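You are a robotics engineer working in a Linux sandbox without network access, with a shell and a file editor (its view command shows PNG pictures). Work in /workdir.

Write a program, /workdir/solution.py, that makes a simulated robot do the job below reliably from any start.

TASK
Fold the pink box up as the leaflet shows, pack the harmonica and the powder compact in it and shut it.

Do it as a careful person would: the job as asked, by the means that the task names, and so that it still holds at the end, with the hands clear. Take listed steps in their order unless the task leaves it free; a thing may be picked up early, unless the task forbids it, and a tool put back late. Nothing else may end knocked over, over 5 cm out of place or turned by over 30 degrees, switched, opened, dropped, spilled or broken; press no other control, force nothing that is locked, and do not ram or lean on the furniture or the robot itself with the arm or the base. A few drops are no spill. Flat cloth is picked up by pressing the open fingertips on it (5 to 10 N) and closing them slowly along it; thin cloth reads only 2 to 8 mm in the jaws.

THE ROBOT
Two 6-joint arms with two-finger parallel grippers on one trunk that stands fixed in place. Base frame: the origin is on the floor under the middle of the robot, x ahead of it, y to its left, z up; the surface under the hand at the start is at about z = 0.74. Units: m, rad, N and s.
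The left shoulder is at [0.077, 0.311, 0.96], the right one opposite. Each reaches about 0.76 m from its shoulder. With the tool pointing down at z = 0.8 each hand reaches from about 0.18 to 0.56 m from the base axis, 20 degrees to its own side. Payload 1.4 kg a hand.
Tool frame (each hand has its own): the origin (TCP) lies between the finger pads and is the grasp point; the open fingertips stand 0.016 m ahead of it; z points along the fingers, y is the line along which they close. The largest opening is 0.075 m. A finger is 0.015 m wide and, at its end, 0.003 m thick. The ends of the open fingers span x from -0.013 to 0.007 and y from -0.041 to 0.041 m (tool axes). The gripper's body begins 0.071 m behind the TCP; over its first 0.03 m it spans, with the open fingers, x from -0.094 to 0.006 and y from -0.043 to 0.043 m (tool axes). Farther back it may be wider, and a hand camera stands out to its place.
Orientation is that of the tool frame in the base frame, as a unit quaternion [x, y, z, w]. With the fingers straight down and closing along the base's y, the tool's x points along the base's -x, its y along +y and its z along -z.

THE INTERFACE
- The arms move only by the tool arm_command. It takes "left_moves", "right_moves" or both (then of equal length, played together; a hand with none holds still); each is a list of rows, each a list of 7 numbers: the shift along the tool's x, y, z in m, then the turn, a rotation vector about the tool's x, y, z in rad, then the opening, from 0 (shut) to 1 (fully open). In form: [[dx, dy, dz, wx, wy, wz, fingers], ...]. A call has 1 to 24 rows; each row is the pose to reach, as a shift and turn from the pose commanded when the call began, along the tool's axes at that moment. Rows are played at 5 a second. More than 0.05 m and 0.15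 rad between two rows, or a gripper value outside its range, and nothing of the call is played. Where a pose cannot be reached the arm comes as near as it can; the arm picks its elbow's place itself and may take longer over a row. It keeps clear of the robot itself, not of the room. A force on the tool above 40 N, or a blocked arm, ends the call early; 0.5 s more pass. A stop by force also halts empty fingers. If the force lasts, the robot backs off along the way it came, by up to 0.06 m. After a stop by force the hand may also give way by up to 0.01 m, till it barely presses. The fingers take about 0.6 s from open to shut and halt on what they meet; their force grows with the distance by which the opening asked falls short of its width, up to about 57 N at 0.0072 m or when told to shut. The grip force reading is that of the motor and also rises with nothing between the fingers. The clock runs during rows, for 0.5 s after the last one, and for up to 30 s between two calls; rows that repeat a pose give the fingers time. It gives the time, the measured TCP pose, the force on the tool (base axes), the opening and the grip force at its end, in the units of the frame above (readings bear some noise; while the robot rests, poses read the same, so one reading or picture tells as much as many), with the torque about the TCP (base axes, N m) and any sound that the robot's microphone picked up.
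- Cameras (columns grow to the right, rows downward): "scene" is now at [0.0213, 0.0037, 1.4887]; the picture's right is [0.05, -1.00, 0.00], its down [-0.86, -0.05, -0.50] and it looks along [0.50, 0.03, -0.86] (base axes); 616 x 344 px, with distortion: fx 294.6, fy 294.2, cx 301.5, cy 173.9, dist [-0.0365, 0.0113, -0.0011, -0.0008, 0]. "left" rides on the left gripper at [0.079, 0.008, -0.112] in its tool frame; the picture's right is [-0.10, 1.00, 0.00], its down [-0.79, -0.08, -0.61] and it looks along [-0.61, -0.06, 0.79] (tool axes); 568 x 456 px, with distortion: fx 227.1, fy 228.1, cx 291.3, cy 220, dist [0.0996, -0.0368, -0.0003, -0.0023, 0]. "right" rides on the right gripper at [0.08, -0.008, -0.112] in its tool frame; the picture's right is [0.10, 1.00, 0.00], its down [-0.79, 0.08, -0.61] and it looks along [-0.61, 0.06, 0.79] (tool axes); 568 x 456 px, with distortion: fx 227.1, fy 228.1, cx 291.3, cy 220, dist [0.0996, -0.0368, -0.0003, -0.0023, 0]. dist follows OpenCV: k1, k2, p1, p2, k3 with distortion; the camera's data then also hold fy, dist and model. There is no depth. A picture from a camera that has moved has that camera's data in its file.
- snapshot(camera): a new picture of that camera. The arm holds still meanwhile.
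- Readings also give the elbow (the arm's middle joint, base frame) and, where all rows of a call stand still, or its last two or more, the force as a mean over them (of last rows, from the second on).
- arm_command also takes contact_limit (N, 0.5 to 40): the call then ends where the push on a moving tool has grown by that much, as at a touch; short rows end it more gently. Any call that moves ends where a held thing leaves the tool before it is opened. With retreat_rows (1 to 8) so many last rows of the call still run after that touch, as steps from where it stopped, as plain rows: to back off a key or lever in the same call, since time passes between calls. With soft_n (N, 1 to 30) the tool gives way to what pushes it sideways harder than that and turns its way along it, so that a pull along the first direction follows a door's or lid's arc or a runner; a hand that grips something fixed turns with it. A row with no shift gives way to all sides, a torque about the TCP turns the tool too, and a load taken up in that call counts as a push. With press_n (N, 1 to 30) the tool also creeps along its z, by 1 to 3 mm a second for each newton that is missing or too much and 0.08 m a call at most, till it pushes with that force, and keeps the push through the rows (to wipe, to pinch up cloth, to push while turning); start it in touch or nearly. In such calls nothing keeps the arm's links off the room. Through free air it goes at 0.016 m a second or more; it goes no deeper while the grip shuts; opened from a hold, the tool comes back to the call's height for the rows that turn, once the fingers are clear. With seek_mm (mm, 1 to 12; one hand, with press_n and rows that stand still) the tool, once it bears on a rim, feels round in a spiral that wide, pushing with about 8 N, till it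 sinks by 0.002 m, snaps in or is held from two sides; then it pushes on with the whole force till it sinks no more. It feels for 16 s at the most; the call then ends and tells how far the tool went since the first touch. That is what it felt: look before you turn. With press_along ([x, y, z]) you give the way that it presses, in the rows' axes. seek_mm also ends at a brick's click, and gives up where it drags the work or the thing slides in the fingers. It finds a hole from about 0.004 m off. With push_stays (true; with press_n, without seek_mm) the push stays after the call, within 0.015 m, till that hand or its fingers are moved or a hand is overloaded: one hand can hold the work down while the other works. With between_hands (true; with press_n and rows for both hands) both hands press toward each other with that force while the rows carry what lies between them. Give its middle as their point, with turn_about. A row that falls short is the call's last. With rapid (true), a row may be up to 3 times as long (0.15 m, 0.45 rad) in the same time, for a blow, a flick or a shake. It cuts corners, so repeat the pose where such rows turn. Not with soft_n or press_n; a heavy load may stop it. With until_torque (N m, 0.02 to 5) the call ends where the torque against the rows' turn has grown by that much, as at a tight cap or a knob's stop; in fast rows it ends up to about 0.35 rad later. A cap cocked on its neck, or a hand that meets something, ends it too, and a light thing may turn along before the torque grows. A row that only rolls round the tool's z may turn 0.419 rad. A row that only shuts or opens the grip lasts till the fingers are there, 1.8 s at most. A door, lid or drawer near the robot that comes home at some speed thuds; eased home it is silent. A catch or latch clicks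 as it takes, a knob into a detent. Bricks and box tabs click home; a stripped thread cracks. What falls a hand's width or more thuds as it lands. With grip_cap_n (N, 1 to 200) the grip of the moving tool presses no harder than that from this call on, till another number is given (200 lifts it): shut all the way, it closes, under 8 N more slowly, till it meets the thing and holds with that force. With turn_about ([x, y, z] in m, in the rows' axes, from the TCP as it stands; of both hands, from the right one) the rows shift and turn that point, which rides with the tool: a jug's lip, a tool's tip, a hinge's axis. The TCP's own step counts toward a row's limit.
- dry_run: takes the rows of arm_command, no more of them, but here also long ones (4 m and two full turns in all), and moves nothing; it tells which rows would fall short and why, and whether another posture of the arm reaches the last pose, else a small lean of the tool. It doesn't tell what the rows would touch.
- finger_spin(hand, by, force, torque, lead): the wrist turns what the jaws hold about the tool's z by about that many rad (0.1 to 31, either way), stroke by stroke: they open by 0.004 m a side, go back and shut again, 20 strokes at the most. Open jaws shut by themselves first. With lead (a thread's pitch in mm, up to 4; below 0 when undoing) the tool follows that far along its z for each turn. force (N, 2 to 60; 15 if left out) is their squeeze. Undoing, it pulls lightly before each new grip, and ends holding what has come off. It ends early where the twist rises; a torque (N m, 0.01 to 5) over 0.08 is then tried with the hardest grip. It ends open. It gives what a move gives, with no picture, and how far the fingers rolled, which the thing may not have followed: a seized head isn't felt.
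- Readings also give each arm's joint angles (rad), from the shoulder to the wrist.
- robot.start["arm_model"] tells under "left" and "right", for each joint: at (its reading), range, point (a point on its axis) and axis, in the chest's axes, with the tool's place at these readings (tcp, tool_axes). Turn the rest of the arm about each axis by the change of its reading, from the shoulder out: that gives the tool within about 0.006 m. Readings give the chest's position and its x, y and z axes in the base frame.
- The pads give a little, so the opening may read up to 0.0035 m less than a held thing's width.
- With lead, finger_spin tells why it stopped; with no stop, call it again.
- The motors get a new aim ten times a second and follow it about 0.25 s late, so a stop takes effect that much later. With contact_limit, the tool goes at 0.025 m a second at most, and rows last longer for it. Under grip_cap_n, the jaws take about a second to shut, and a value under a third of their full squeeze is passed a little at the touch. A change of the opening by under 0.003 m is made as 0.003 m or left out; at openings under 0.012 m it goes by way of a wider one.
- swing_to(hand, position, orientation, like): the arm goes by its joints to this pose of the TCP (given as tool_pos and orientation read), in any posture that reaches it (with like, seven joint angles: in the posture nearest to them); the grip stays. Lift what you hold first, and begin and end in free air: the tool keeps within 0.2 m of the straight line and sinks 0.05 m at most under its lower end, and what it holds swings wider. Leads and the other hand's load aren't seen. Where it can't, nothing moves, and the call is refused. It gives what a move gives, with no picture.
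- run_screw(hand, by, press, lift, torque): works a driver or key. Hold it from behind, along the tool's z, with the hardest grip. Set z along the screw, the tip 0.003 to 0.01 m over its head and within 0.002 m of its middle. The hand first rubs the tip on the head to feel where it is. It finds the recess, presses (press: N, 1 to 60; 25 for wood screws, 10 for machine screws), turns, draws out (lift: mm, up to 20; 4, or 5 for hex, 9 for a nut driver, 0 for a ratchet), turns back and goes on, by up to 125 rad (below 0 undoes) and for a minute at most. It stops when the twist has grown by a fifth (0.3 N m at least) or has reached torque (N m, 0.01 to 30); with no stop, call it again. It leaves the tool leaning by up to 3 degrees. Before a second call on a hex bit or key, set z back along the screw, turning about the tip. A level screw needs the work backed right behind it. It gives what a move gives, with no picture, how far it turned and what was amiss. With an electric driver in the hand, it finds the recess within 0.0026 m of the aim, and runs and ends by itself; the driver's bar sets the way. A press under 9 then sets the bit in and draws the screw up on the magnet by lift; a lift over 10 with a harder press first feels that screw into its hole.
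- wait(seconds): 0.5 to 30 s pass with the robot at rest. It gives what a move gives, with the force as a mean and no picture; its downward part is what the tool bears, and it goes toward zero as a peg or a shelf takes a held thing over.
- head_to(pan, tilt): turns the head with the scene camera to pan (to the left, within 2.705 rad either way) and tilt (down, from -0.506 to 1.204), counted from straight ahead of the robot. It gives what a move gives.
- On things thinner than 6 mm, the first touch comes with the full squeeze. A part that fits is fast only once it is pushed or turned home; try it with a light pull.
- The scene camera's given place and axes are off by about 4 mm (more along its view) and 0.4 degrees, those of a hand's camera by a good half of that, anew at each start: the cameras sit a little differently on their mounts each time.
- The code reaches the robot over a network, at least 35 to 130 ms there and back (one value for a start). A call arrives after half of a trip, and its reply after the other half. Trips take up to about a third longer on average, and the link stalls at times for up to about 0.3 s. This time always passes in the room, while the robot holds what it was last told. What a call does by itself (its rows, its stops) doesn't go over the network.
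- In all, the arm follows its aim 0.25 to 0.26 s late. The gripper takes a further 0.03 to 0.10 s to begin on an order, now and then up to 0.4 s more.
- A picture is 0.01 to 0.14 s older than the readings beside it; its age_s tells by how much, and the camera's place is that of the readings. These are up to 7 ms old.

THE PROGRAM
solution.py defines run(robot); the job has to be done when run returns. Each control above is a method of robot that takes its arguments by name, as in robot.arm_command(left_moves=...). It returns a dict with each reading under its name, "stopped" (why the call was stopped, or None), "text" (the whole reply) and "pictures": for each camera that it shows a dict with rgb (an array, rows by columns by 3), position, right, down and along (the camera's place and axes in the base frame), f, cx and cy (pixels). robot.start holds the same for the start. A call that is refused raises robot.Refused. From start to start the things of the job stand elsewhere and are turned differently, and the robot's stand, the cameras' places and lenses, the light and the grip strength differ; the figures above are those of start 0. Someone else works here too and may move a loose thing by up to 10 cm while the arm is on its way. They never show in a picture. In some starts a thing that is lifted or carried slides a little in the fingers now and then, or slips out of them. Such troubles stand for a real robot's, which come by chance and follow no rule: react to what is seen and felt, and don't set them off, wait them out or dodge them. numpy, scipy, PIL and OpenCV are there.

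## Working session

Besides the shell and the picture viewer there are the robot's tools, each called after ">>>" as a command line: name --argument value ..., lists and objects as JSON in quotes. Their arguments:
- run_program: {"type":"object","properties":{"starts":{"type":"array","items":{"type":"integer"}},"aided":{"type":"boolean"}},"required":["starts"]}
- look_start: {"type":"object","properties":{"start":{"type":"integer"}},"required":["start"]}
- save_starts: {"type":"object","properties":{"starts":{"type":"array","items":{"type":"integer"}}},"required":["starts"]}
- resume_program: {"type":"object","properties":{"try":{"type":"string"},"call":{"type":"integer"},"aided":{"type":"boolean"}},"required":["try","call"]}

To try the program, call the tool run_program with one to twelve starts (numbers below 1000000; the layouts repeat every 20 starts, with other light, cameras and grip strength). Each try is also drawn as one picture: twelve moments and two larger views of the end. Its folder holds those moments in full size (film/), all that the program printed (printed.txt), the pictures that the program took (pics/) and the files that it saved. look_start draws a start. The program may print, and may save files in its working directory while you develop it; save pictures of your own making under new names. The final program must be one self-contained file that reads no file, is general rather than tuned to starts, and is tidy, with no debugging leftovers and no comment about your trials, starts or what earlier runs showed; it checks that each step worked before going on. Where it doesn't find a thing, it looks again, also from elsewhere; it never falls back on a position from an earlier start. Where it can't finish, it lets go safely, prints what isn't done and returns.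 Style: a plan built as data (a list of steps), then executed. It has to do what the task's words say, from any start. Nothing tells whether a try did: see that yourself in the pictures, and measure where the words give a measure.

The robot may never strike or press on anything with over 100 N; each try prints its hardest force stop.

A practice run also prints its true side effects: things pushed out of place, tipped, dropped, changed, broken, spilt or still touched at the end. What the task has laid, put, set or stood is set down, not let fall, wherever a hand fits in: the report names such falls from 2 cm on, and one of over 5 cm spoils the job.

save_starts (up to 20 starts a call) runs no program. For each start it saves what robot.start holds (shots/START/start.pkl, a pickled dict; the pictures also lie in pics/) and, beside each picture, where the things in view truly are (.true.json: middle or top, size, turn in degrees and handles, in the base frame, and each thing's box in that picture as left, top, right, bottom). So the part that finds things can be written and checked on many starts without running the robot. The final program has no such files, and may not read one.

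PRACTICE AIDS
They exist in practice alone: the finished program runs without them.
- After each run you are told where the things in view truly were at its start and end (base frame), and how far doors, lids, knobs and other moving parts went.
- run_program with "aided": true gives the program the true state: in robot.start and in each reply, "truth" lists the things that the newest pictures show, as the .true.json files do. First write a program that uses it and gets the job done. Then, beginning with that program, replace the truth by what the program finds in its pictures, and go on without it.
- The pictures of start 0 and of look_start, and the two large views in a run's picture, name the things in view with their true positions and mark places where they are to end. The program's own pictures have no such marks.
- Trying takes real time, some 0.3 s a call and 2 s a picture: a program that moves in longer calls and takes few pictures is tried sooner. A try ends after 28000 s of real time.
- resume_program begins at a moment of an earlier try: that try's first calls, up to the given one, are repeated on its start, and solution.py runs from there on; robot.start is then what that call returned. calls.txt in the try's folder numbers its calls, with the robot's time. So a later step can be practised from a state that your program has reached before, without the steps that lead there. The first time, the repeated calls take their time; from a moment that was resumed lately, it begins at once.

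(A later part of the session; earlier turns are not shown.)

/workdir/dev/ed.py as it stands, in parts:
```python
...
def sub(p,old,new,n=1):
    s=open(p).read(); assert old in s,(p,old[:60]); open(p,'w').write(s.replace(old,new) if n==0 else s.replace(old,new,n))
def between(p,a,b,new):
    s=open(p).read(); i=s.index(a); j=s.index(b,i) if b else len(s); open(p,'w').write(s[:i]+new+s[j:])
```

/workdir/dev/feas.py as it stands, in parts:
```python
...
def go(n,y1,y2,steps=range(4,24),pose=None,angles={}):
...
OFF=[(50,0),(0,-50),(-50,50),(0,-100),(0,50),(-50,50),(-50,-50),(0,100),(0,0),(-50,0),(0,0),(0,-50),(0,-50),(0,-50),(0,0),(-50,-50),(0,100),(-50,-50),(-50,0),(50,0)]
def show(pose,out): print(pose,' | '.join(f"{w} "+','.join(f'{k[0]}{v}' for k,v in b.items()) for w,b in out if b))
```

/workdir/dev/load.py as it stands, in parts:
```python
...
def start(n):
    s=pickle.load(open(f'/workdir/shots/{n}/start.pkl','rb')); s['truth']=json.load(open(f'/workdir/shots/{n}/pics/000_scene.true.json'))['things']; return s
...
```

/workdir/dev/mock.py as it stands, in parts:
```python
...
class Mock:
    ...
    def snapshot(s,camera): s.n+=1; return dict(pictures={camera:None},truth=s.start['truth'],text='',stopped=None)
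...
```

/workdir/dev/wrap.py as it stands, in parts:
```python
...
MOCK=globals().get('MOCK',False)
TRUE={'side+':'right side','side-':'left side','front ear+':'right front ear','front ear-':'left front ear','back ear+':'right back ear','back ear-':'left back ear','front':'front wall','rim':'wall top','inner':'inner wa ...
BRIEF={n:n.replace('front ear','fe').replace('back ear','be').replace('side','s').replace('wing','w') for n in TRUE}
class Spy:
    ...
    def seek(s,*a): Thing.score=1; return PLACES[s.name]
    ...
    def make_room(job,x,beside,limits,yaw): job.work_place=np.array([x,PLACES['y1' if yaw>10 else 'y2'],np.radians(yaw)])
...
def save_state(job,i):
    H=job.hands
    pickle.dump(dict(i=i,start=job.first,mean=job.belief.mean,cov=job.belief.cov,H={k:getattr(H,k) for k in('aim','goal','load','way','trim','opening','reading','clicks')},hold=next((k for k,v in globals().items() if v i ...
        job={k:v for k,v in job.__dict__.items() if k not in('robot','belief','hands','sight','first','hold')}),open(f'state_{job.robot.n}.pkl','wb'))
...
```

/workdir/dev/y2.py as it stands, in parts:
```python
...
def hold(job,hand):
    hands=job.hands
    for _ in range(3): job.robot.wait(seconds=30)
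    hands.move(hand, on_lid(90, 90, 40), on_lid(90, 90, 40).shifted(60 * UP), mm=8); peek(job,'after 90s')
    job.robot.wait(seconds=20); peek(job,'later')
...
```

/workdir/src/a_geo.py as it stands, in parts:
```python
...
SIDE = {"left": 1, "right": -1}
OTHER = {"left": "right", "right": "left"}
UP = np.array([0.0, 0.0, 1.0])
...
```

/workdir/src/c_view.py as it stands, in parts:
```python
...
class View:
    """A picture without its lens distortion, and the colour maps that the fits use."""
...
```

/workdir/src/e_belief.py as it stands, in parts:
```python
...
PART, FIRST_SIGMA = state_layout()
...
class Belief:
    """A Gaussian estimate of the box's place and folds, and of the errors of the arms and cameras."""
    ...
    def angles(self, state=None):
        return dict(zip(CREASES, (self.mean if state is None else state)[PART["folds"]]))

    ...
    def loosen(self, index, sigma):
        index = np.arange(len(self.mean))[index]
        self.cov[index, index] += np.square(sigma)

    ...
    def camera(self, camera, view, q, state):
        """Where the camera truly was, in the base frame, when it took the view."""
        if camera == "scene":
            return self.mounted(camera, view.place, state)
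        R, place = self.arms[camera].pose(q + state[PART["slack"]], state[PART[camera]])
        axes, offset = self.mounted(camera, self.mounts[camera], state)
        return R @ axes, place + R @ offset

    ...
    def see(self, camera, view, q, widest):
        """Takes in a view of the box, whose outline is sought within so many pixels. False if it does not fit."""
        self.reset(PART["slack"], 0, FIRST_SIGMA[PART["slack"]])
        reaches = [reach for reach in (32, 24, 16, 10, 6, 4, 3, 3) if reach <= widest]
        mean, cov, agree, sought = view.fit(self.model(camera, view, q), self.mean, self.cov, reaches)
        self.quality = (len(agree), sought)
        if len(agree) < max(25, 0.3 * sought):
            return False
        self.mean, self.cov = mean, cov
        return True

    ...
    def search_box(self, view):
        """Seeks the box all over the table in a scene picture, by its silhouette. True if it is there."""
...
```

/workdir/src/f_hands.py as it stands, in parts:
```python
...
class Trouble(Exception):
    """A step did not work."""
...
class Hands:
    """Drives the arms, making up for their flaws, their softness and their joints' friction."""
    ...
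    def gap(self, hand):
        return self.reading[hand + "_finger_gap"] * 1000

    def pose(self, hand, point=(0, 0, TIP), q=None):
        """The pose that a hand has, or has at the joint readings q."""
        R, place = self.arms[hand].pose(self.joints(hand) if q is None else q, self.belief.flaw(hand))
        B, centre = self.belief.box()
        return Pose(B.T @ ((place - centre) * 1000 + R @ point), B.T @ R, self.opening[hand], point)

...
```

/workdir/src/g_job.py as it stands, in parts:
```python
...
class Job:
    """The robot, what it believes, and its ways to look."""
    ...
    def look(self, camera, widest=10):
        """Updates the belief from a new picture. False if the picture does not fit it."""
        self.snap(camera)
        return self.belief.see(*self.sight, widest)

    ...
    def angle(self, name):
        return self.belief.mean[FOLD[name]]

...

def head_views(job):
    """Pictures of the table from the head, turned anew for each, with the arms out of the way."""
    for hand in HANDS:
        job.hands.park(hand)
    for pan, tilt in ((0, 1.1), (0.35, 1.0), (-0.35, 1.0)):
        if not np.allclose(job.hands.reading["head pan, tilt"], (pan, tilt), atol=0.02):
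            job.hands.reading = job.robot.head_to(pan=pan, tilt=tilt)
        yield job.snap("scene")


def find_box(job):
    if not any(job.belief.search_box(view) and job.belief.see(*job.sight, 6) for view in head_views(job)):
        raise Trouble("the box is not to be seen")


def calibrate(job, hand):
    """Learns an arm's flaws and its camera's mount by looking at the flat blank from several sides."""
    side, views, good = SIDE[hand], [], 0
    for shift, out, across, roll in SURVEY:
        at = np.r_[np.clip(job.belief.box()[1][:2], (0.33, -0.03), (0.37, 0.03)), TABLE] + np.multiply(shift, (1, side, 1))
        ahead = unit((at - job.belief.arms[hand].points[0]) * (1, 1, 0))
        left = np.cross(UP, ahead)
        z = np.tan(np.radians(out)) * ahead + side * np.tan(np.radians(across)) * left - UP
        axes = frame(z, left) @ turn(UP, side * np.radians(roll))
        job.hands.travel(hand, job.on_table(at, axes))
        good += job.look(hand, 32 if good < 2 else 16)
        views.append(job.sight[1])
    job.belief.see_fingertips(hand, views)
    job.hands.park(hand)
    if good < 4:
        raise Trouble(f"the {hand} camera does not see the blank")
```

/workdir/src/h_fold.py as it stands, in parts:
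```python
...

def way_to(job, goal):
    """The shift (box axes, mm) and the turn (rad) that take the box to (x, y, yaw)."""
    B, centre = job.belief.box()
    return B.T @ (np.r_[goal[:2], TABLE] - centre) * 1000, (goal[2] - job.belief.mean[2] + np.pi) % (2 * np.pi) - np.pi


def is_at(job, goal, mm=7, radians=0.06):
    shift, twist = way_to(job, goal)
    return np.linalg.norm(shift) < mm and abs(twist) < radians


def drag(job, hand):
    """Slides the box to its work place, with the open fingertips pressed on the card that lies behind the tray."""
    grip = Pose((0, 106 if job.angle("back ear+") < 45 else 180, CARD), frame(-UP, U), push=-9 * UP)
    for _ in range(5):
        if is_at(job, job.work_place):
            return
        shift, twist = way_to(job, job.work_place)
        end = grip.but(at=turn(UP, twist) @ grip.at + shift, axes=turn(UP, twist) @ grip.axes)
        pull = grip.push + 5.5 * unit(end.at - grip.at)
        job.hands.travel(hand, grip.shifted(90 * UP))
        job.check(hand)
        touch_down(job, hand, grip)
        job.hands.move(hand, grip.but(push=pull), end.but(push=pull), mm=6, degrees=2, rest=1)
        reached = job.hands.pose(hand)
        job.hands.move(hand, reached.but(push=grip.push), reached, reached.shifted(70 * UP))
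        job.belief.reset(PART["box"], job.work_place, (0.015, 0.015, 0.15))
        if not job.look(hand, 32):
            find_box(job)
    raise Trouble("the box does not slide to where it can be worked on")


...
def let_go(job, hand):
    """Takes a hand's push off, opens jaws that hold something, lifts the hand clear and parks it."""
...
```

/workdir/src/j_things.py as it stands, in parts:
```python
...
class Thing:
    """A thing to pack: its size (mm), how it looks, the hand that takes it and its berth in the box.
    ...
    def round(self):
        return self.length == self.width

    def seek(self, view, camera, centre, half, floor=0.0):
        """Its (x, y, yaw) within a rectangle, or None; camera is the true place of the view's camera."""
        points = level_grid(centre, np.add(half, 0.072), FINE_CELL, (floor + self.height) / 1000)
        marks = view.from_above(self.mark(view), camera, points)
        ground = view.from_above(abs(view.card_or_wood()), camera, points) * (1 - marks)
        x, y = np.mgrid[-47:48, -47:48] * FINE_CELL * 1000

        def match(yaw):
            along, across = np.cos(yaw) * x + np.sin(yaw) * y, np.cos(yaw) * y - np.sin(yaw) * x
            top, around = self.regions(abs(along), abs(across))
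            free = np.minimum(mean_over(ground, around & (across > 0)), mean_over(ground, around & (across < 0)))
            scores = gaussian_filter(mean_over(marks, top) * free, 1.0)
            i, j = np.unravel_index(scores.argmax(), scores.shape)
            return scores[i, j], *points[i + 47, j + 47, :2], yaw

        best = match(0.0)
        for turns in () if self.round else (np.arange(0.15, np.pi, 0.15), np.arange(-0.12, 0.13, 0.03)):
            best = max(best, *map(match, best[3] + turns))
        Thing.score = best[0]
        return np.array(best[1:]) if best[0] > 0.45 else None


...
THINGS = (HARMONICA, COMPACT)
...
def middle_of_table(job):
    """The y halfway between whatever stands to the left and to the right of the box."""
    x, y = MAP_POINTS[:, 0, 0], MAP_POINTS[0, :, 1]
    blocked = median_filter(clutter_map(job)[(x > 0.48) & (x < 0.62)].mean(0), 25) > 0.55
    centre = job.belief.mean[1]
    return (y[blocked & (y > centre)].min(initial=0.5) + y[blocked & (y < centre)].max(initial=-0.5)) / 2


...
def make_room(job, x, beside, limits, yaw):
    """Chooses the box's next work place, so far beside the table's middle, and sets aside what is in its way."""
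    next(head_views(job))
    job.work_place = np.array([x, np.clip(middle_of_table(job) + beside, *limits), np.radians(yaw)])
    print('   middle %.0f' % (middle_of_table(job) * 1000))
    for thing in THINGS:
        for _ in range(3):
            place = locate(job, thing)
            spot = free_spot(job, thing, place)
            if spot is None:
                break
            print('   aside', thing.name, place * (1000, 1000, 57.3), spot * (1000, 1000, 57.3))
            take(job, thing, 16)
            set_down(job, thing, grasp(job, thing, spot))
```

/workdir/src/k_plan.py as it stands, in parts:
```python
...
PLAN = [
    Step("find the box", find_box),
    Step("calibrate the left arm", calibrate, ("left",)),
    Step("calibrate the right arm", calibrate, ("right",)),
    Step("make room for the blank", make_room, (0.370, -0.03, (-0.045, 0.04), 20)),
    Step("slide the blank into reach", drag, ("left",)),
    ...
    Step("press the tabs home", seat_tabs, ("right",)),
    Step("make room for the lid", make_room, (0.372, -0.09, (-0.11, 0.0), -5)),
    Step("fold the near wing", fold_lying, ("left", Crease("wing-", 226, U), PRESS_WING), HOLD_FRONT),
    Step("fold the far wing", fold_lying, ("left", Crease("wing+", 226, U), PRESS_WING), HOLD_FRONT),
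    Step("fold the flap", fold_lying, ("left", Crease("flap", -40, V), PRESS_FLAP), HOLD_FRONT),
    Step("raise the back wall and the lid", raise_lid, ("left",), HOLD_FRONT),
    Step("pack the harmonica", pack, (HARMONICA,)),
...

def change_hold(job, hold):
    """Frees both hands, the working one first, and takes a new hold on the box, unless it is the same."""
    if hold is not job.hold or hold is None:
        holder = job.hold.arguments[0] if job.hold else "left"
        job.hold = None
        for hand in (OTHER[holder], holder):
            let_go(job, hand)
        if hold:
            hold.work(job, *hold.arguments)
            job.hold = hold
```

```bash
cd /workdir; cat dev/wrap.py dev/feas.py dev/mk.sh dev/show.py dev/ed.py dev/clear.py
```

```text
# ================================================================ DEV WRAPPER
import pickle, glob, time, traceback
exec(open('/workdir/dev/col.py').read().replace('K.fk(q)','K(q)'))
np.set_printoptions(precision=1, suppress=True, linewidth=200, legacy='1.25')
MOCK=globals().get('MOCK',False)
TRUE={'side+':'right side','side-':'left side','front ear+':'right front ear','front ear-':'left front ear','back ear+':'right back ear','back ear-':'left back ear','front':'front wall','rim':'wall top','inner':'inner wall','back':'back wall','lid':'lid','flap':'lid flap','wing+':'right lid wing','wing-':'left lid wing'}
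BRIEF={n:n.replace('front ear','fe').replace('back ear','be').replace('side','s').replace('wing','w') for n in TRUE}
class Spy:
    def __init__(s,robot,n=0): s.robot=robot; s.start=robot.start; s.Refused=robot.Refused; s.n=n; s.truth=robot.start.get('truth',[]); s.log=[]
    def __getattr__(s,name):
        def f(**k):
            o=getattr(s.robot,name)(**k); s.n+=1
            if name=='snapshot': s.truth=o.get('truth',[])
            for l in o.get('text','').split('\n'):
                if any(w in l for w in ('sound','heard','out of reach','meet','click','thud')): print(f'  #{s.n} !',l[:150])
            if o.get('stopped'): print(f'  #{s.n} STOP',o['stopped'][8:75])
            s.last=o; return o
        return f
def true_state(truth):
    a={}; box=None
    for t in truth:
        if t['name']=='pink box': box=t
        for n,tn in TRUE.items():
            if t['name']=='pink box '+tn: a[n]=t['now']
    return box,a
def tell(job,tag='',est=True):
    box,a=true_state(job.robot.truth); b=job.belief; e=b.angles(); s=f'#{job.robot.n} {tag}'
    if box: s+=f" box({box['centre'][0]*1000:.0f},{box['centre'][1]*1000:.0f},{box['yaw']:.0f}"+(f",tilt{box['tilt']}" if box['tilt'] else '')+')'
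    if box and est: s+=' err'+str((b.mean[:3]-[*box['centre'][:2],np.radians(box['yaw'])])*[1000,1000,57.3])
    old=job.__dict__.setdefault('told',{})
    for n in a:
        if abs(a[n]-old.get(n,0))>1.5 or est and abs(a[n]-e[n])>4: s+=f' {BRIEF[n]}={a[n]:.0f}'+(f'/{e[n]:.0f}' if est else ''); old[n]=a[n]
    print(s)
def peek(job,tag='',cam='scene'):
    if not MOCK: job.robot.snapshot(camera=cam); tell(job,tag,False)
def where(job,h,tag='',point=(0,0,16)):
    H=job.hands; p=H.pose(h,point); g=H.pose(h,point,H.goal[h])
    if not MOCK: print(f'#{job.robot.n} {tag} {h[0]} at',p.at,'off',p.at-g.at,'F',job.belief.box()[0].T@H.reading[h+'_force'],f"gap {H.gap(h):.1f} g{H.reading[h+'_grip_force']:.0f}")
QUIET=False
_see=Belief.see
def see(self,camera,view,q,widest):
    prior=(self.mean.copy(),self.cov.copy()); ag=_see(self,camera,view,q,widest)
    JOB.robot.log.append(dict(n=JOB.robot.n,camera=camera,q=q,prior=prior,mean=self.mean.copy(),agree=ag,widest=widest,pic=JOB.robot.last['pictures'][camera],truth=JOB.robot.truth))
    if not QUIET or not ag: tell(JOB,f'{camera[0]}{self.quality}'+('' if ag else ' REJECTED'))
    return ag
Belief.see=see
def hand_points(g):
    P=[(x,s*(g/2+t),z) for s in(-1,1) for z in(8,0,-15,-30,-42) for x in(6,np.interp(-z,[-16,15,30,42],[-6,-35,-55,-94])) for t in(0,3+(16-z)*.364*(x>0))]
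    return np.array(P+[(x,y,z) for x in(6,-94) for y in(-43,43) for z in(-55,-100)]+[(x,y,z) for x in(62,100) for y in(-21,21) for z in(-100,-130)],float)
WORST={}; WHY={}; OFFSET=np.zeros(3)
CLUTTER=np.array([[458,676,335,625,78],[458,676,-555,-265,52],[500,640,-520,-300,80],[220,450,407,600,44],[300,370,480,540,60],[220,436,-550,-320,32],[270,400,-490,-385,60],[700,800,90,410,300],[700,800,-370,-20,300]])
def gap_clutter(b,P):
    C=(np.vstack([b[0],P])-(0,0,TABLE))*1000-OFFSET; r=np.r_[b[1]*1000,np.zeros(len(P))]
    d=np.maximum(CLUTTER[:,None,[0,2,4]]*(1,1,-9)-C,C-CLUTTER[:,None,[1,3,4]])
    D=np.linalg.norm(np.maximum(d,0),axis=2)+np.minimum(d.max(2),0)-r; k,i=np.unravel_index(D.argmin(),D.shape); global CULPRIT; CULPRIT=(k,i-len(b[1]),np.round(C[i]+OFFSET)); return D.min()
def check(H,hand,path):
    def bl(h,q,g): return balls(lambda q:H.arms[h].pose(q,H.belief.flaw(h))[::-1],q,g/75)
    o=bl(OTHER[hand],H.goal[OTHER[hand]],H.opening[OTHER[hand]])
    for q,load,g in path:
        b=bl(hand,q,g); lead=load/STIFFNESS; lead=lead*.1/max(.1,np.linalg.norm(H.arms[hand].pose(q+lead)[1]-H.arms[hand].pose(q)[1])); bc=bl(hand,q+lead,g); R,p=H.arms[hand].pose(q,H.belief.flaw(hand)); arm=H.arms[hand]; c=q+load/STIFFNESS
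        for k,v in(('clutter',gap_clutter(b,p+hand_points(g)@R.T/1000)),('arms',min(gap_arms(b,o),gap_arms(bc,o))*1000),('stand',min(gap_stand(b),gap_stand(bc))*1000),('table',min((hand_points(g)@R.T)[:,2].min()+(p[2]-TABLE)*1000+8,(b[0][-7:,2]-b[1][-7:]-TABLE).min()*1000)),('limit',min((c-arm.low).min(),(arm.high-c).min())*573)):
            if v<WORST.get(k,999)-.5: P=H.pose(hand,q=q); WHY[k]=f"{hand[0]} at{np.round(P.at)} z{np.round(P.axes[:,2]*100)} g{g:.0f} "+(f"box{CULPRIT[0]} {hand_points(g)[CULPRIT[1]] if CULPRIT[1]>=0 else CULPRIT[1]} {CULPRIT[2]}" if k=='clutter' else f'{gap_stand(b)*1000:.0f}' if k=='stand' else '')
            WORST[k]=min(WORST.get(k,999),round(v))
if MOCK:
    _play=Hands.play
    def play(self,hand,path,**k): check(self,hand,path); return _play(self,hand,path,**k)
    Hands.play=play
    _solve=Hands.solve
    def solve(self,hand,pose,seed=None):
        r=_solve(self,hand,pose,seed); k='miss' if pose.at[2]<95 else 'high'; WORST[k]=min(WORST.get(k,999),-round(r[2])); return r
    Hands.solve=solve
    Hands.gap=lambda s,h:s.reading[h+"_finger_gap"]*1000+9
    Job.snap=lambda s,c:setattr(s,'sight',(c,None,None)); Job.viewpoint=lambda s:None
    Belief.see=lambda *a:True; Belief.see_fingertips=lambda *a:None; Belief.evidence=lambda *a:1.0
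    check_held=lambda *a:None; is_packed=lambda *a:True; print=lambda *a:None
    PLACES={}
    def seek(s,*a): Thing.score=1; return PLACES[s.name]
    Thing.seek=seek
    def make_room(job,x,beside,limits,yaw): job.work_place=np.array([x,PLACES['y1' if yaw>10 else 'y2'],np.radians(yaw)])
    Hands.clicks=property(lambda s:2,lambda s,v:None)
    def search(self,view): t=true_state(JOB.robot.truth)[0]; self.mean[:3]=[*t['centre'][:2],np.radians(t['yaw'])]; return True
    Belief.search_box=search
def save_state(job,i):
    H=job.hands
    pickle.dump(dict(i=i,start=job.first,mean=job.belief.mean,cov=job.belief.cov,H={k:getattr(H,k) for k in('aim','goal','load','way','trim','opening','reading','clicks')},hold=next((k for k,v in globals().items() if v is job.hold and v is not None),None),
        job={k:v for k,v in job.__dict__.items() if k not in('robot','belief','hands','sight','first','hold')}),open(f'state_{job.robot.n}.pkl','wb'))
def dev_run(robot,plan,resume=None,first=None):
    global JOB
    spy=Spy(robot); i0=0
    if resume and not MOCK:
        S=pickle.load(open(f'/workdir/runs/{resume[0]}/state_{resume[1]}.pkl','rb')); spy.start=S['start']; spy.n=resume[1]; i0=S['i'] if first is None else first
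    JOB=job=Job(spy); job.first=spy.start
    if resume and not MOCK:
        job.belief.mean,job.belief.cov=S['mean'],S['cov']; job.hands.__dict__.update(S['H']); job.__dict__.update(S['job']); job.hold=globals()[S['hold']] if S.get('hold') else None
    try:
        for i in range(i0,len(plan)):
            step=plan[i]; what=step.goal; WORST.clear()
            if not MOCK: print(f'== {i} {what} @{spy.n} t={job.hands.reading["clock"]}'); save_state(job,i)
            try: change_hold(job,step.hold); step.work(job,*step.arguments)
            except Trouble as e:
                if not MOCK: raise
                print('  ',i,what,e)
            if MOCK: bad={k:v for k,v in WORST.items() if v<{'miss':-1}.get(k,10)}; bad and print('  ',i,what,bad)
        if not MOCK: print(f'== end @{spy.n} t={job.hands.reading["clock"]}'); save_state(job,len(plan))
    except Exception as e:
        print('FAILED in',what,repr(e),WORST if MOCK else '')
        if not isinstance(e,Trouble): print(traceback.format_exc()[-700:])
    if not MOCK: pickle.dump(spy.log,open('looks.pkl','wb'))
TRACE=None
_move=Hands.move
def move(self,hand,*poses,**k):
    _move(self,hand,*poses,**k)
    if TRACE is not None and not MOCK:
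        where(JOB,hand,'',poses[-1].point)
        if TRACE: peek(JOB,'',hand if TRACE=='hand' else TRACE)
Hands.move=move
def trace(job,mode):
    global TRACE; TRACE=mode
def stepwise(job,cam='hand'):
    """every pose of a move becomes its own traced move"""
    def move(self,hand,*poses,**k):
        for p in poses:
            _move(self,hand,p,**k); where(JOB,hand,'',p.point)
            if cam: peek(JOB,'',hand if cam=='hand' else cam)
    if not MOCK: Hands.move=move
"""python3 dev/feas.py x,y,yaw ... [steps=a:b] [v] : runs PLAN of solution.py kinematically at these box poses"""
import sys,types,os,itertools; sys.path.insert(0,'/workdir/dev')
from mock import *
os.makedirs('/tmp/mock',exist_ok=True); os.chdir('/tmp/mock')
M=types.ModuleType('sol'); sys.modules['sol']=M; G=M.__dict__; G['MOCK']=True
exec(compile(open('/workdir/solution.py').read().replace('miss > 15','False'),'/workdir/solution.py','exec'),G)
VERB='v' in sys.argv; LIM={'high':-12,'miss':-2,'table':4,'limit':-10,'arms':14,'stand':-1,'clutter':20}
_s=G['Hands'].solve; BAD=[]
def solve(self,h,pose,seed=None):
    r=_s(self,h,pose,seed)
    if r[2]>3: BAD.append((round(r[2]),h[0],np.round(pose.at),np.round(pose.axes[:,2],2).tolist(),np.round(r[0],2).tolist()))
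    return r
G['Hands'].solve=solve
def go(n,y1,y2,steps=range(4,24),pose=None,angles={}):
    M=Mock(n,G); job=G['JOB']=G['Job'](G['Spy'](M)); G['OFFSET'][:2]=OFF[n]; T={t['name']:t for t in M.start['truth']}
    for k in('harmonica','powder compact'): G['PLACES'][k]=np.r_[T[k]['centre'][:2],np.radians(T[k]['yaw'])]
    G['PLACES'].update(y1=y1/1000,y2=y2/1000); job.work_place=np.array([0.37,y1/1000,np.radians(20)])
    t=T['pink box']; job.belief.mean[:3]=job.work_place if steps[0]>4 else [*t['centre'][:2],np.radians(t['yaw'])]
    if pose: job.belief.mean[:3]=job.work_place=np.array([pose[0]/1000,pose[1]/1000,np.radians(pose[2])])
    for k,a in angles.items(): job.belief.mean[G['FOLD'][k]]=a
    for h in('left','right'): job.hands.park(h)
    out=[]
    for i in steps:
        step=G['PLAN'][i]; G['WORST'].clear(); BAD.clear()
        try: G['change_hold'](job,step.hold); (G['make_room'] if step.work.__name__=='make_room' else step.work)(job,*step.arguments)
        except G['Trouble'] as e: G['WORST']['T'+str(e)[:20]]=-99
        bad={k:v for k,v in G['WORST'].items() if v<LIM.get(k,0)}; out.append((i,bad))
        for k in bad if VERB else (): print('    ',i,k,bad[k],G['WHY'].get(k,''))
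        if VERB and BAD: print('    ',i,len(BAD),*max(BAD,key=lambda b:b[0]))
    return out
OFF=[(50,0),(0,-50),(-50,50),(0,-100),(0,50),(-50,50),(-50,-50),(0,100),(0,0),(-50,0),(0,0),(0,-50),(0,-50),(0,-50),(0,0),(-50,-50),(0,100),(-50,-50),(-50,0),(50,0)]
def show(pose,out): print(pose,' | '.join(f"{w} "+','.join(f'{k[0]}{v}' for k,v in b.items()) for w,b in out if b))
#!/bin/bash
cd /workdir; cat src/*.py dev/wrap.py "$@" > solution.py
import sys,glob,os
from PIL import Image
run=sorted(glob.glob('/workdir/runs/'+(sys.argv[1] if sys.argv[1]!='-' else '')+'*'))[-1]
fs={int(os.path.basename(f).split('_')[0]):f for f in sorted(glob.glob(run+'/pics/*.png'))}
if len(sys.argv)<3: print(run,[os.path.basename(f)[:-4] for f in fs.values()]); sys.exit()
ims=[]
for a in sys.argv[2:]:
    a,*crop=a.split(':'); f=fs[int(a)]
    im=Image.open(f).convert('RGB')
    if crop: im=im.crop(tuple(map(int,crop[0].split(','))))
    elif 'scene' in f: im=im.crop((170,70,430,265))
    else: im=im.crop((40,0,528,366))
    ims.append(im.resize((480,int(480*im.height/im.width)),Image.LANCZOS))
n=len(ims); c=min(n,3) if n!=4 else 2; h=max(i.height for i in ims)
W=Image.new('RGB',(480*c,h*((n+c-1)//c)))
for i,im in enumerate(ims): W.paste(im,(480*(i%c),h*(i//c)))
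W.save('/workdir/v/a.png')
import os; os.chdir('/workdir')
def sub(p,old,new,n=1):
    s=open(p).read(); assert old in s,(p,old[:60]); open(p,'w').write(s.replace(old,new) if n==0 else s.replace(old,new,n))
def between(p,a,b,new):
    s=open(p).read(); i=s.index(a); j=s.index(b,i) if b else len(s); open(p,'w').write(s[:i]+new+s[j:])
"""hand-vs-card clearance; exec after the src code"""
def hand_cloud(g):
    P=[]
    for z in list(np.arange(16,-42,-4.))+[-42,-50]:
        xe=np.interp(-z,[-16,15,30,42],[-6,-35,-55,-94])
        for f in np.linspace(0,1,max(3,int((6-xe)/8))):
            t=3+(16-max(z,-42))*.364*(1-f*.85)
            P+=[(6+(xe-6)*f,s*(g/2+tt),z) for s in(-1,1) for tt in(0,t)]
    P+=[(x,y,z) for x in np.linspace(-94,6,11) for y in np.linspace(-43,43,9) for z in(-55,-71,-85,-100) if z==-55 or x in(-94,6) or abs(y)==43]
    P+=[(x,y,z) for x in np.linspace(62,100,5) for y in np.linspace(-21,21,5) for z in(-100,-115,-130)]+[(x,0,-110) for x in range(10,62,8)]
    P+=[(-44+29*np.cos(a),29*np.sin(a),z) for a in np.arange(0,6.2,.5) for z in range(-110,-200,-15)]
    return np.array(P,float)
def cloud(pose): return (hand_cloud(pose.gap)-pose.point)@pose.axes.T+pose.at
def card_gaps(P,angles):
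    out={}
    for n,(R,t) in panel_poses({**dict.fromkeys(CREASES,0),**angles}).items():
        Q=(P-t)@R; best=1e9
        for piece in PANELS[n][3]:
            C=np.array(piece,float); E=np.roll(C,-1,0)-C; d=Q[:,None,:2]-C; s=np.clip((d*E).sum(2)/(E*E).sum(1),0,1)
            dist=np.linalg.norm(d-s[...,None]*E,axis=2).min(1); cr=E[:,0]*d[...,1]-E[:,1]*d[...,0]
            dist[(cr>=0).all(1)|(cr<=0).all(1)]=0; dw=abs(Q[:,2]-1.5)-1.5
            best=min(best,np.where(dist>0,np.hypot(dist,np.maximum(dw,0)),dw).min())
        out[n]=best
    return out
def near(pose,angles,within=12): return {k:round(v) for k,v in {**card_gaps(cloud(pose),angles),'table':cloud(pose)[:,2].min()}.items() if v<within}
TRAY={'side+':88,'side-':88,'front ear+':90,'front ear-':90,'back ear+':90,'back ear-':90}
```

```bash
cd /workdir; cp -r src /tmp/src_bak_1; cat > /tmp/e.py <<'EOF'
exec(open('/workdir/dev/ed.py').read())
import re
for p in ('src/h_fold.py','src/i_lid.py','src/j_things.py'):
    s=open(p).read()
    s=re.sub(r"; where\(job, [^\n]*","",s)
    s=re.sub(r"; peek\(job\)","",s)
    s=re.sub(r"\n *(where\(job|peek\(job|print\(|if folded: print|if row\[1\] > 60: where|Thing\.score =)[^\n]*","",s)
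    open(p,'w').write(s)
sub('src/e_belief.py',"        self.quality = (len(agree), sought)\n","")
sub('src/j_things.py',"best[0] > 0.45","best[0] > 0.55")
between('src/j_things.py','def make_room','    for thing in THINGS','''def make_room(job, place, drift):
    """Chooses the box's next work place and sets aside what is in its way.

    The place is (x, y, yaw in degrees), and drifts so much for each m that the table's middle lies to the left."""
    next(head_views(job))
    job.work_place = (place + np.clip(middle_of_table(job), -0.07, 0.14) * np.array(drift)) * (1, 1, np.pi / 180)
''')
sub('src/k_plan.py',"(0.370, -0.03, (-0.045, 0.04), 20)","((0.370, 0.002, 23), (0, 0.5, -100))")
sub('src/k_plan.py',"(0.372, -0.09, (-0.11, 0.0), -5)","((0.372, -0.09, -5), (0, 0.77, 0))")
sub('src/g_job.py','''    side, views, good = SIDE[hand], [], 0
''','''    side, views, good = SIDE[hand], [], 0
    before = job.belief.mean.copy(), job.belief.cov.copy()
''')
sub('src/g_job.py','''    if good < 4:
        raise Trouble(f"the {hand} camera does not see the blank")''','''    learnt = job.belief.mean.copy(), job.belief.cov.copy()
    job.belief.loosen(PART["box"], FIRST_SIGMA[PART["box"]])
    still = job.look("scene", 10) and is_at(job, learnt[0][PART["box"]], 4, 0.02)
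    job.belief.mean, job.belief.cov = learnt if still and good >= 4 else before
    if not still or good < 4:
        raise Trouble(f"the {hand} camera does not see the blank lie still")''')
s=open('src/h_fold.py').read(); i=s.index('def way_to'); j=s.index('def drag'); blk=s[i:j]; open('src/h_fold.py','w').write(s[:i]+s[j:])
sub('src/g_job.py','def head_views',blk+'def head_views')
between('src/k_plan.py','def change_hold',None,'''def free_hands(job):
    """Takes both hands off the box, the working one first."""
    holder = job.hold.arguments[0] if job.hold else "left"
    job.hold = None
    for hand in (OTHER[holder], holder):
        let_go(job, hand)


def carry_out(job, step):
    """Takes the hold that a step asks for, unless the other hand has it already, and does the step."""
    if step.hold is not job.hold or step.hold is None:
        free_hands(job)
        if step.hold:
            step.hold.work(job, *step.hold.arguments)
            job.hold = step.hold
    step.work(job, *step.arguments)


def take_stock(job):
    """After trouble: frees the hands, finds the box anew and brings a blank that has strayed back to its place."""
    free_hands(job)
    find_box(job)
    if job.work_place is not None and job.angle("front") < 45 and not is_at(job, job.work_place, 25, 0.12):
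        drag(job, "left")


def achieve(job, step):
    for attempt in range(ATTEMPTS):
        try:
            if attempt:
                take_stock(job)
            carry_out(job, step)
            return True
        except (Trouble, job.robot.Refused) as trouble:
            print(f"Trouble while trying to {step.goal}: {trouble}")
    return False


def withdraw(job):
    for _ in range(ATTEMPTS):
        try:
            return free_hands(job)
        except (Trouble, job.robot.Refused) as trouble:
            print(f"Trouble while letting go: {trouble}")


def run(robot):
    job, steps = Job(robot), list(PLAN)
    while steps and achieve(job, steps[0]):
        steps.pop(0)
    withdraw(job)
    print("Not done: " + "; ".join(step.goal for step in steps) if steps else "The box is folded, packed and shut.")
''')
sub('src/k_plan.py','''HOLD_FRONT),
]
''','''HOLD_FRONT),
]
ATTEMPTS = 3
''')
sub('src/g_job.py','''def find_box(job):
    if not any(job.belief.search_box(view) and job.belief.see(*job.sight, 6) for view in head_views(job)):''','''def find_box(job):
    if not any(job.belief.search_box(view) and job.belief.see(*job.sight, 6) for view in head_views(job)):''')

# ---- dev wrapper
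s=open('dev/wrap.py').read()
a=s.index('class Spy'); b=s.index('def hand_points')
s=s[:a]+'''LOG=open('log.txt','w',buffering=1) if not MOCK else None
def log(*a):
    if LOG: LOG.write(' '.join(map(str,a))+'\\n')
class Spy:
    def __init__(s,robot,n=0): s.robot=robot; s.start=robot.start; s.Refused=robot.Refused; s.n=n; s.truth=robot.start.get('truth',[]); s.log=[]
    def __getattr__(s,name):
        def f(**k):
            o=getattr(s.robot,name)(**k); s.n+=1
            if name=='snapshot': s.truth=o.get('truth',[])
            for l in o.get('text','').split('\\n'):
                if any(w in l for w in ('sound','heard','out of reach','meet','click','thud')): log(f'  #{s.n} !',l[:150])
            if o.get('stopped'): log(f'  #{s.n} STOP',o['stopped'][:150])
            s.last=o; return o
        return f
def true_state(truth):
    a={}; box=None
    for t in truth:
        if t['name']=='pink box': box=t
        for n,tn in TRUE.items():
            if t['name']=='pink box '+tn: a[n]=t['now']
    return box,a
def tell(job,tag='',est=True):
    box,a=true_state(job.robot.truth); b=job.belief; e=b.angles(); s=f'#{job.robot.n} {tag}'
    if box: s+=f" box({box['centre'][0]*1000:.0f},{box['centre'][1]*1000:.0f},{box['yaw']:.0f}"+(f",tilt{box['tilt']}" if box['tilt'] else '')+')'
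    if box and est: s+=' err'+str((b.mean[:3]-[*box['centre'][:2],np.radians(box['yaw'])])*[1000,1000,57.3])
    if not box and est: s+=' bel'+str(b.mean[:3]*[1000,1000,57.3])+''.join(f' {BRIEF[n]}={e[n]:.0f}' for n in e if abs(e[n]-job.__dict__.setdefault('tolde',{}).get(n,0))>2); job.tolde=e
    old=job.__dict__.setdefault('told',{})
    for n in a:
        if abs(a[n]-old.get(n,0))>1.5 or est and abs(a[n]-e[n])>4: s+=f' {BRIEF[n]}={a[n]:.0f}'+(f'/{e[n]:.0f}' if est else ''); old[n]=a[n]
    for t in job.robot.truth:
        if t['name'] in('harmonica','powder compact'):
            c=np.array(t['centre'])*1000
            if np.linalg.norm(c-old.get(t['name'],0))>2: s+=f" {t['name'][:4]}{np.round(c)}y{t['yaw']:.0f}"+(f"t{t['tilt']}" if t.get('tilt') else ''); old[t['name']]=c
    log(s)
def peek(job,tag='',cam='scene'):
    if not MOCK: job.robot.snapshot(camera=cam); tell(job,tag,False)
def where(job,h,tag='',point=(0,0,16)):
    H=job.hands; p=H.pose(h,point); g=H.pose(h,point,H.goal[h])
    if not MOCK: log(f'#{job.robot.n} {tag} {h[0]} at',np.round(p.at).astype(int),'off',np.round(p.at-g.at).astype(int),'F',np.round(job.belief.box()[0].T@H.reading[h+'_force']).astype(int),f"gap {H.gap(h):.1f} g{H.reading[h+'_grip_force']:.0f}")
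_see=Belief.see; _fit=View.fit
def fit(self,*a):
    global QUALITY; r=_fit(self,*a); QUALITY=(len(r[2]),r[3]); return r
View.fit=fit
def see(self,camera,view,q,widest):
    prior=(self.mean.copy(),self.cov.copy()); ag=_see(self,camera,view,q,widest)
    JOB.robot.log.append(dict(n=JOB.robot.n,camera=camera,q=q,prior=prior,mean=self.mean.copy(),agree=ag,widest=widest,pic={k:v for k,v in JOB.robot.last['pictures'][camera].items() if k!='rgb'},truth=JOB.robot.truth))
    tell(JOB,f'{camera[0]}{QUALITY}'+('' if ag else ' REJECTED'))
    return ag
Belief.see=see
def logged(owner,name,fmt=lambda r:r):
    f=getattr(owner,name) if owner else globals()[name]
    def g(*a,**k): r=f(*a,**k); log('   ',name,fmt(r)); return r
    setattr(owner,name,g) if owner else globals().__setitem__(name,g)
_mm=lambda r:None if r is None else r*(1000,1000,57.3)
logged(Thing,'seek',_mm); logged(None,'free_spot',_mm); logged(None,'middle_of_table',lambda r:round(r*1000)); logged(Belief,'evidence',lambda r:round(float(r),2))
'''+s[b:]
a=s.index('def dev_run')
s=s[:a]+'''PEEK=(); STEP=0; LAST=99
def dev_run(robot,resume=None,first=None):
    global JOB,STEP
    spy=Spy(robot); i0=0
    if resume:
        S=pickle.load(open(glob.glob(f'/workdir/runs/{resume[0]}*/state_{resume[1]}.pkl')[0],'rb')); spy.start=S['start']; spy.n=resume[1]; i0=S['i'] if first is None else first
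    JOB=job=Job(spy); job.first=spy.start
    if resume:
        job.belief.mean,job.belief.cov=S['mean'],S['cov']; job.hands.__dict__.update(S['H']); job.__dict__.update(S['job']); job.hold=globals()[S['hold']] if S.get('hold') else None
    try:
        for STEP in range(i0,min(len(PLAN),LAST+1)):
            log(f'== {STEP} {PLAN[STEP].goal} @{spy.n} t={job.hands.reading["clock"]}'); save_state(job,STEP)
            if not achieve(job,PLAN[STEP]): print('GAVE UP',STEP); break
        else: log(f'== end @{spy.n} t={job.hands.reading["clock"]}'); save_state(job,STEP+1); print('reached the end',spy.n)
        withdraw(job); peek(job,'final')
    except Exception as e: print('CRASH in',STEP,traceback.format_exc()[-700:])
    pickle.dump(spy.log,open('looks.pkl','wb'))
if not MOCK:
    import builtins,sys
    def print(*a): log('PRINT',*a); builtins.print(f'#{JOB.robot.n}',*a)
    _move=Hands.move
    def move(self,hand,*poses,**k):
        f=sys._getframe(1)
        try: _move(self,hand,*poses,**k)
        finally: where(JOB,hand,f'{f.f_code.co_name}:{f.f_lineno-f.f_code.co_firstlineno}',poses[-1].point)
        if STEP in PEEK and poses[-1].at[2]<150 and f.f_code.co_name not in('let_go','touch_down'): peek(JOB,'   ')
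    Hands.move=move
'''
s=s.replace("def make_room(job,x,beside,limits,yaw): job.work_place=np.array([x,PLACES['y1' if yaw>10 else 'y2'],np.radians(yaw)])","def make_room(job,place,drift): job.work_place=(place+(0.038+OFFSET[1]/1000)*np.array(drift))*(1,1,np.pi/180)")
s=s.replace("    def seek(s,*a): Thing.score=1; return PLACES[s.name]","    def seek(s,*a): return PLACES[s.name]")
open('dev/wrap.py','w').write(s)
s=open('dev/feas.py').read()
s=s.replace("def go(n,y1,y2,steps=range(4,24),pose=None,angles={}):","def go(n,steps=range(3,24),pose=None,angles={}):")
s=s.replace("G['PLACES'].update(y1=y1/1000,y2=y2/1000); job.work_place=np.array([0.37,y1/1000,np.radians(20)])","G['make_room'](job,*G['PLAN'][3 if steps[0]<16 else 15].arguments)")
s=s.replace("try: G['change_hold'](job,step.hold); (G['make_room'] if step.work.__name__=='make_room' else step.work)(job,*step.arguments)","try: G['carry_out'](job,G['replace'](step,work=G['make_room']) if step.work.__name__=='make_room' else step)")
open('dev/feas.py','w').write(s)
open('dev/y1.py','w').write('PEEK=()\ndef run(robot): dev_run(robot)\n')
EOF
python3 /tmp/e.py; dev/mk.sh dev/y1.py; grep -n "where(\|peek(\|print(" src/*.py; cat > /tmp/f.py <<'EOF'
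import sys; sys.path.insert(0,'/workdir/dev')
from feas import *
for n in map(int,sys.argv[1].split(',')): show((n,OFF[n]),go(n))
EOF
export OMP_NUM_THREADS=1; (python3 /tmp/f.py 0,1,2,3,4 > /tmp/o1 2>&1 &  python3 /tmp/f.py 6,7,8,9,16 > /tmp/o2 2>&1; wait); cat /tmp/o1 /tmp/o2
```

```text
src/c_view.py:124:        normal *= np.where(step < 0, -1, 1)[:, None]
src/c_view.py:126:        keep &= np.where(EDGE_GAP >= 0, abs(step) > 0.08, abs(step) > 0.6) & (stretch > 0.15)
src/c_view.py:143:        good = (likeness > 0.75) & (gain > 25) & (inside.min(2) > 0) & np.where(gap[:, None], in_card, on_wood)
src/c_view.py:144:        best = np.where(good, gain, 0).argmax(1)
src/k_plan.py:83:            print(f"Trouble while trying to {step.goal}: {trouble}")
src/k_plan.py:92:            print(f"Trouble while letting go: {trouble}")
src/k_plan.py:100:    print("Not done: " + "; ".join(step.goal for step in steps) if steps else "The box is folded, packed and shut.")
(0, (50, 0)) 
(1, (0, -50)) 21 c15
(2, (-50, 50)) 5 s-5 | 8 c18 | 10 c18 | 12 c1 | 13 c3 | 21 c-2
(3, (0, -100)) 13 m-5 | 16 m-6 | 18 c15 | 19 a12 | 20 c-9 | 21 c16
(4, (0, 50)) 5 s-5 | 12 c1 | 13 c7 | 21 c14
(6, (-50, -50)) 20 c7 | 21 c-18
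(7, (0, 100)) 5 s-7 | 9 m-12 | 12 c-11 | 13 c0,a9
(8, (0, 0)) 12 c16 | 20 c17
(9, (-50, 0)) 8 c14 | 10 c12 | 12 c4 | 13 c10 | 20 c-6 | 21 c-13
(16, (0, 100)) 5 s-7 | 9 m-12 | 12 c-11 | 13 c0,a9 | 20 c-10 | 21 c6
```

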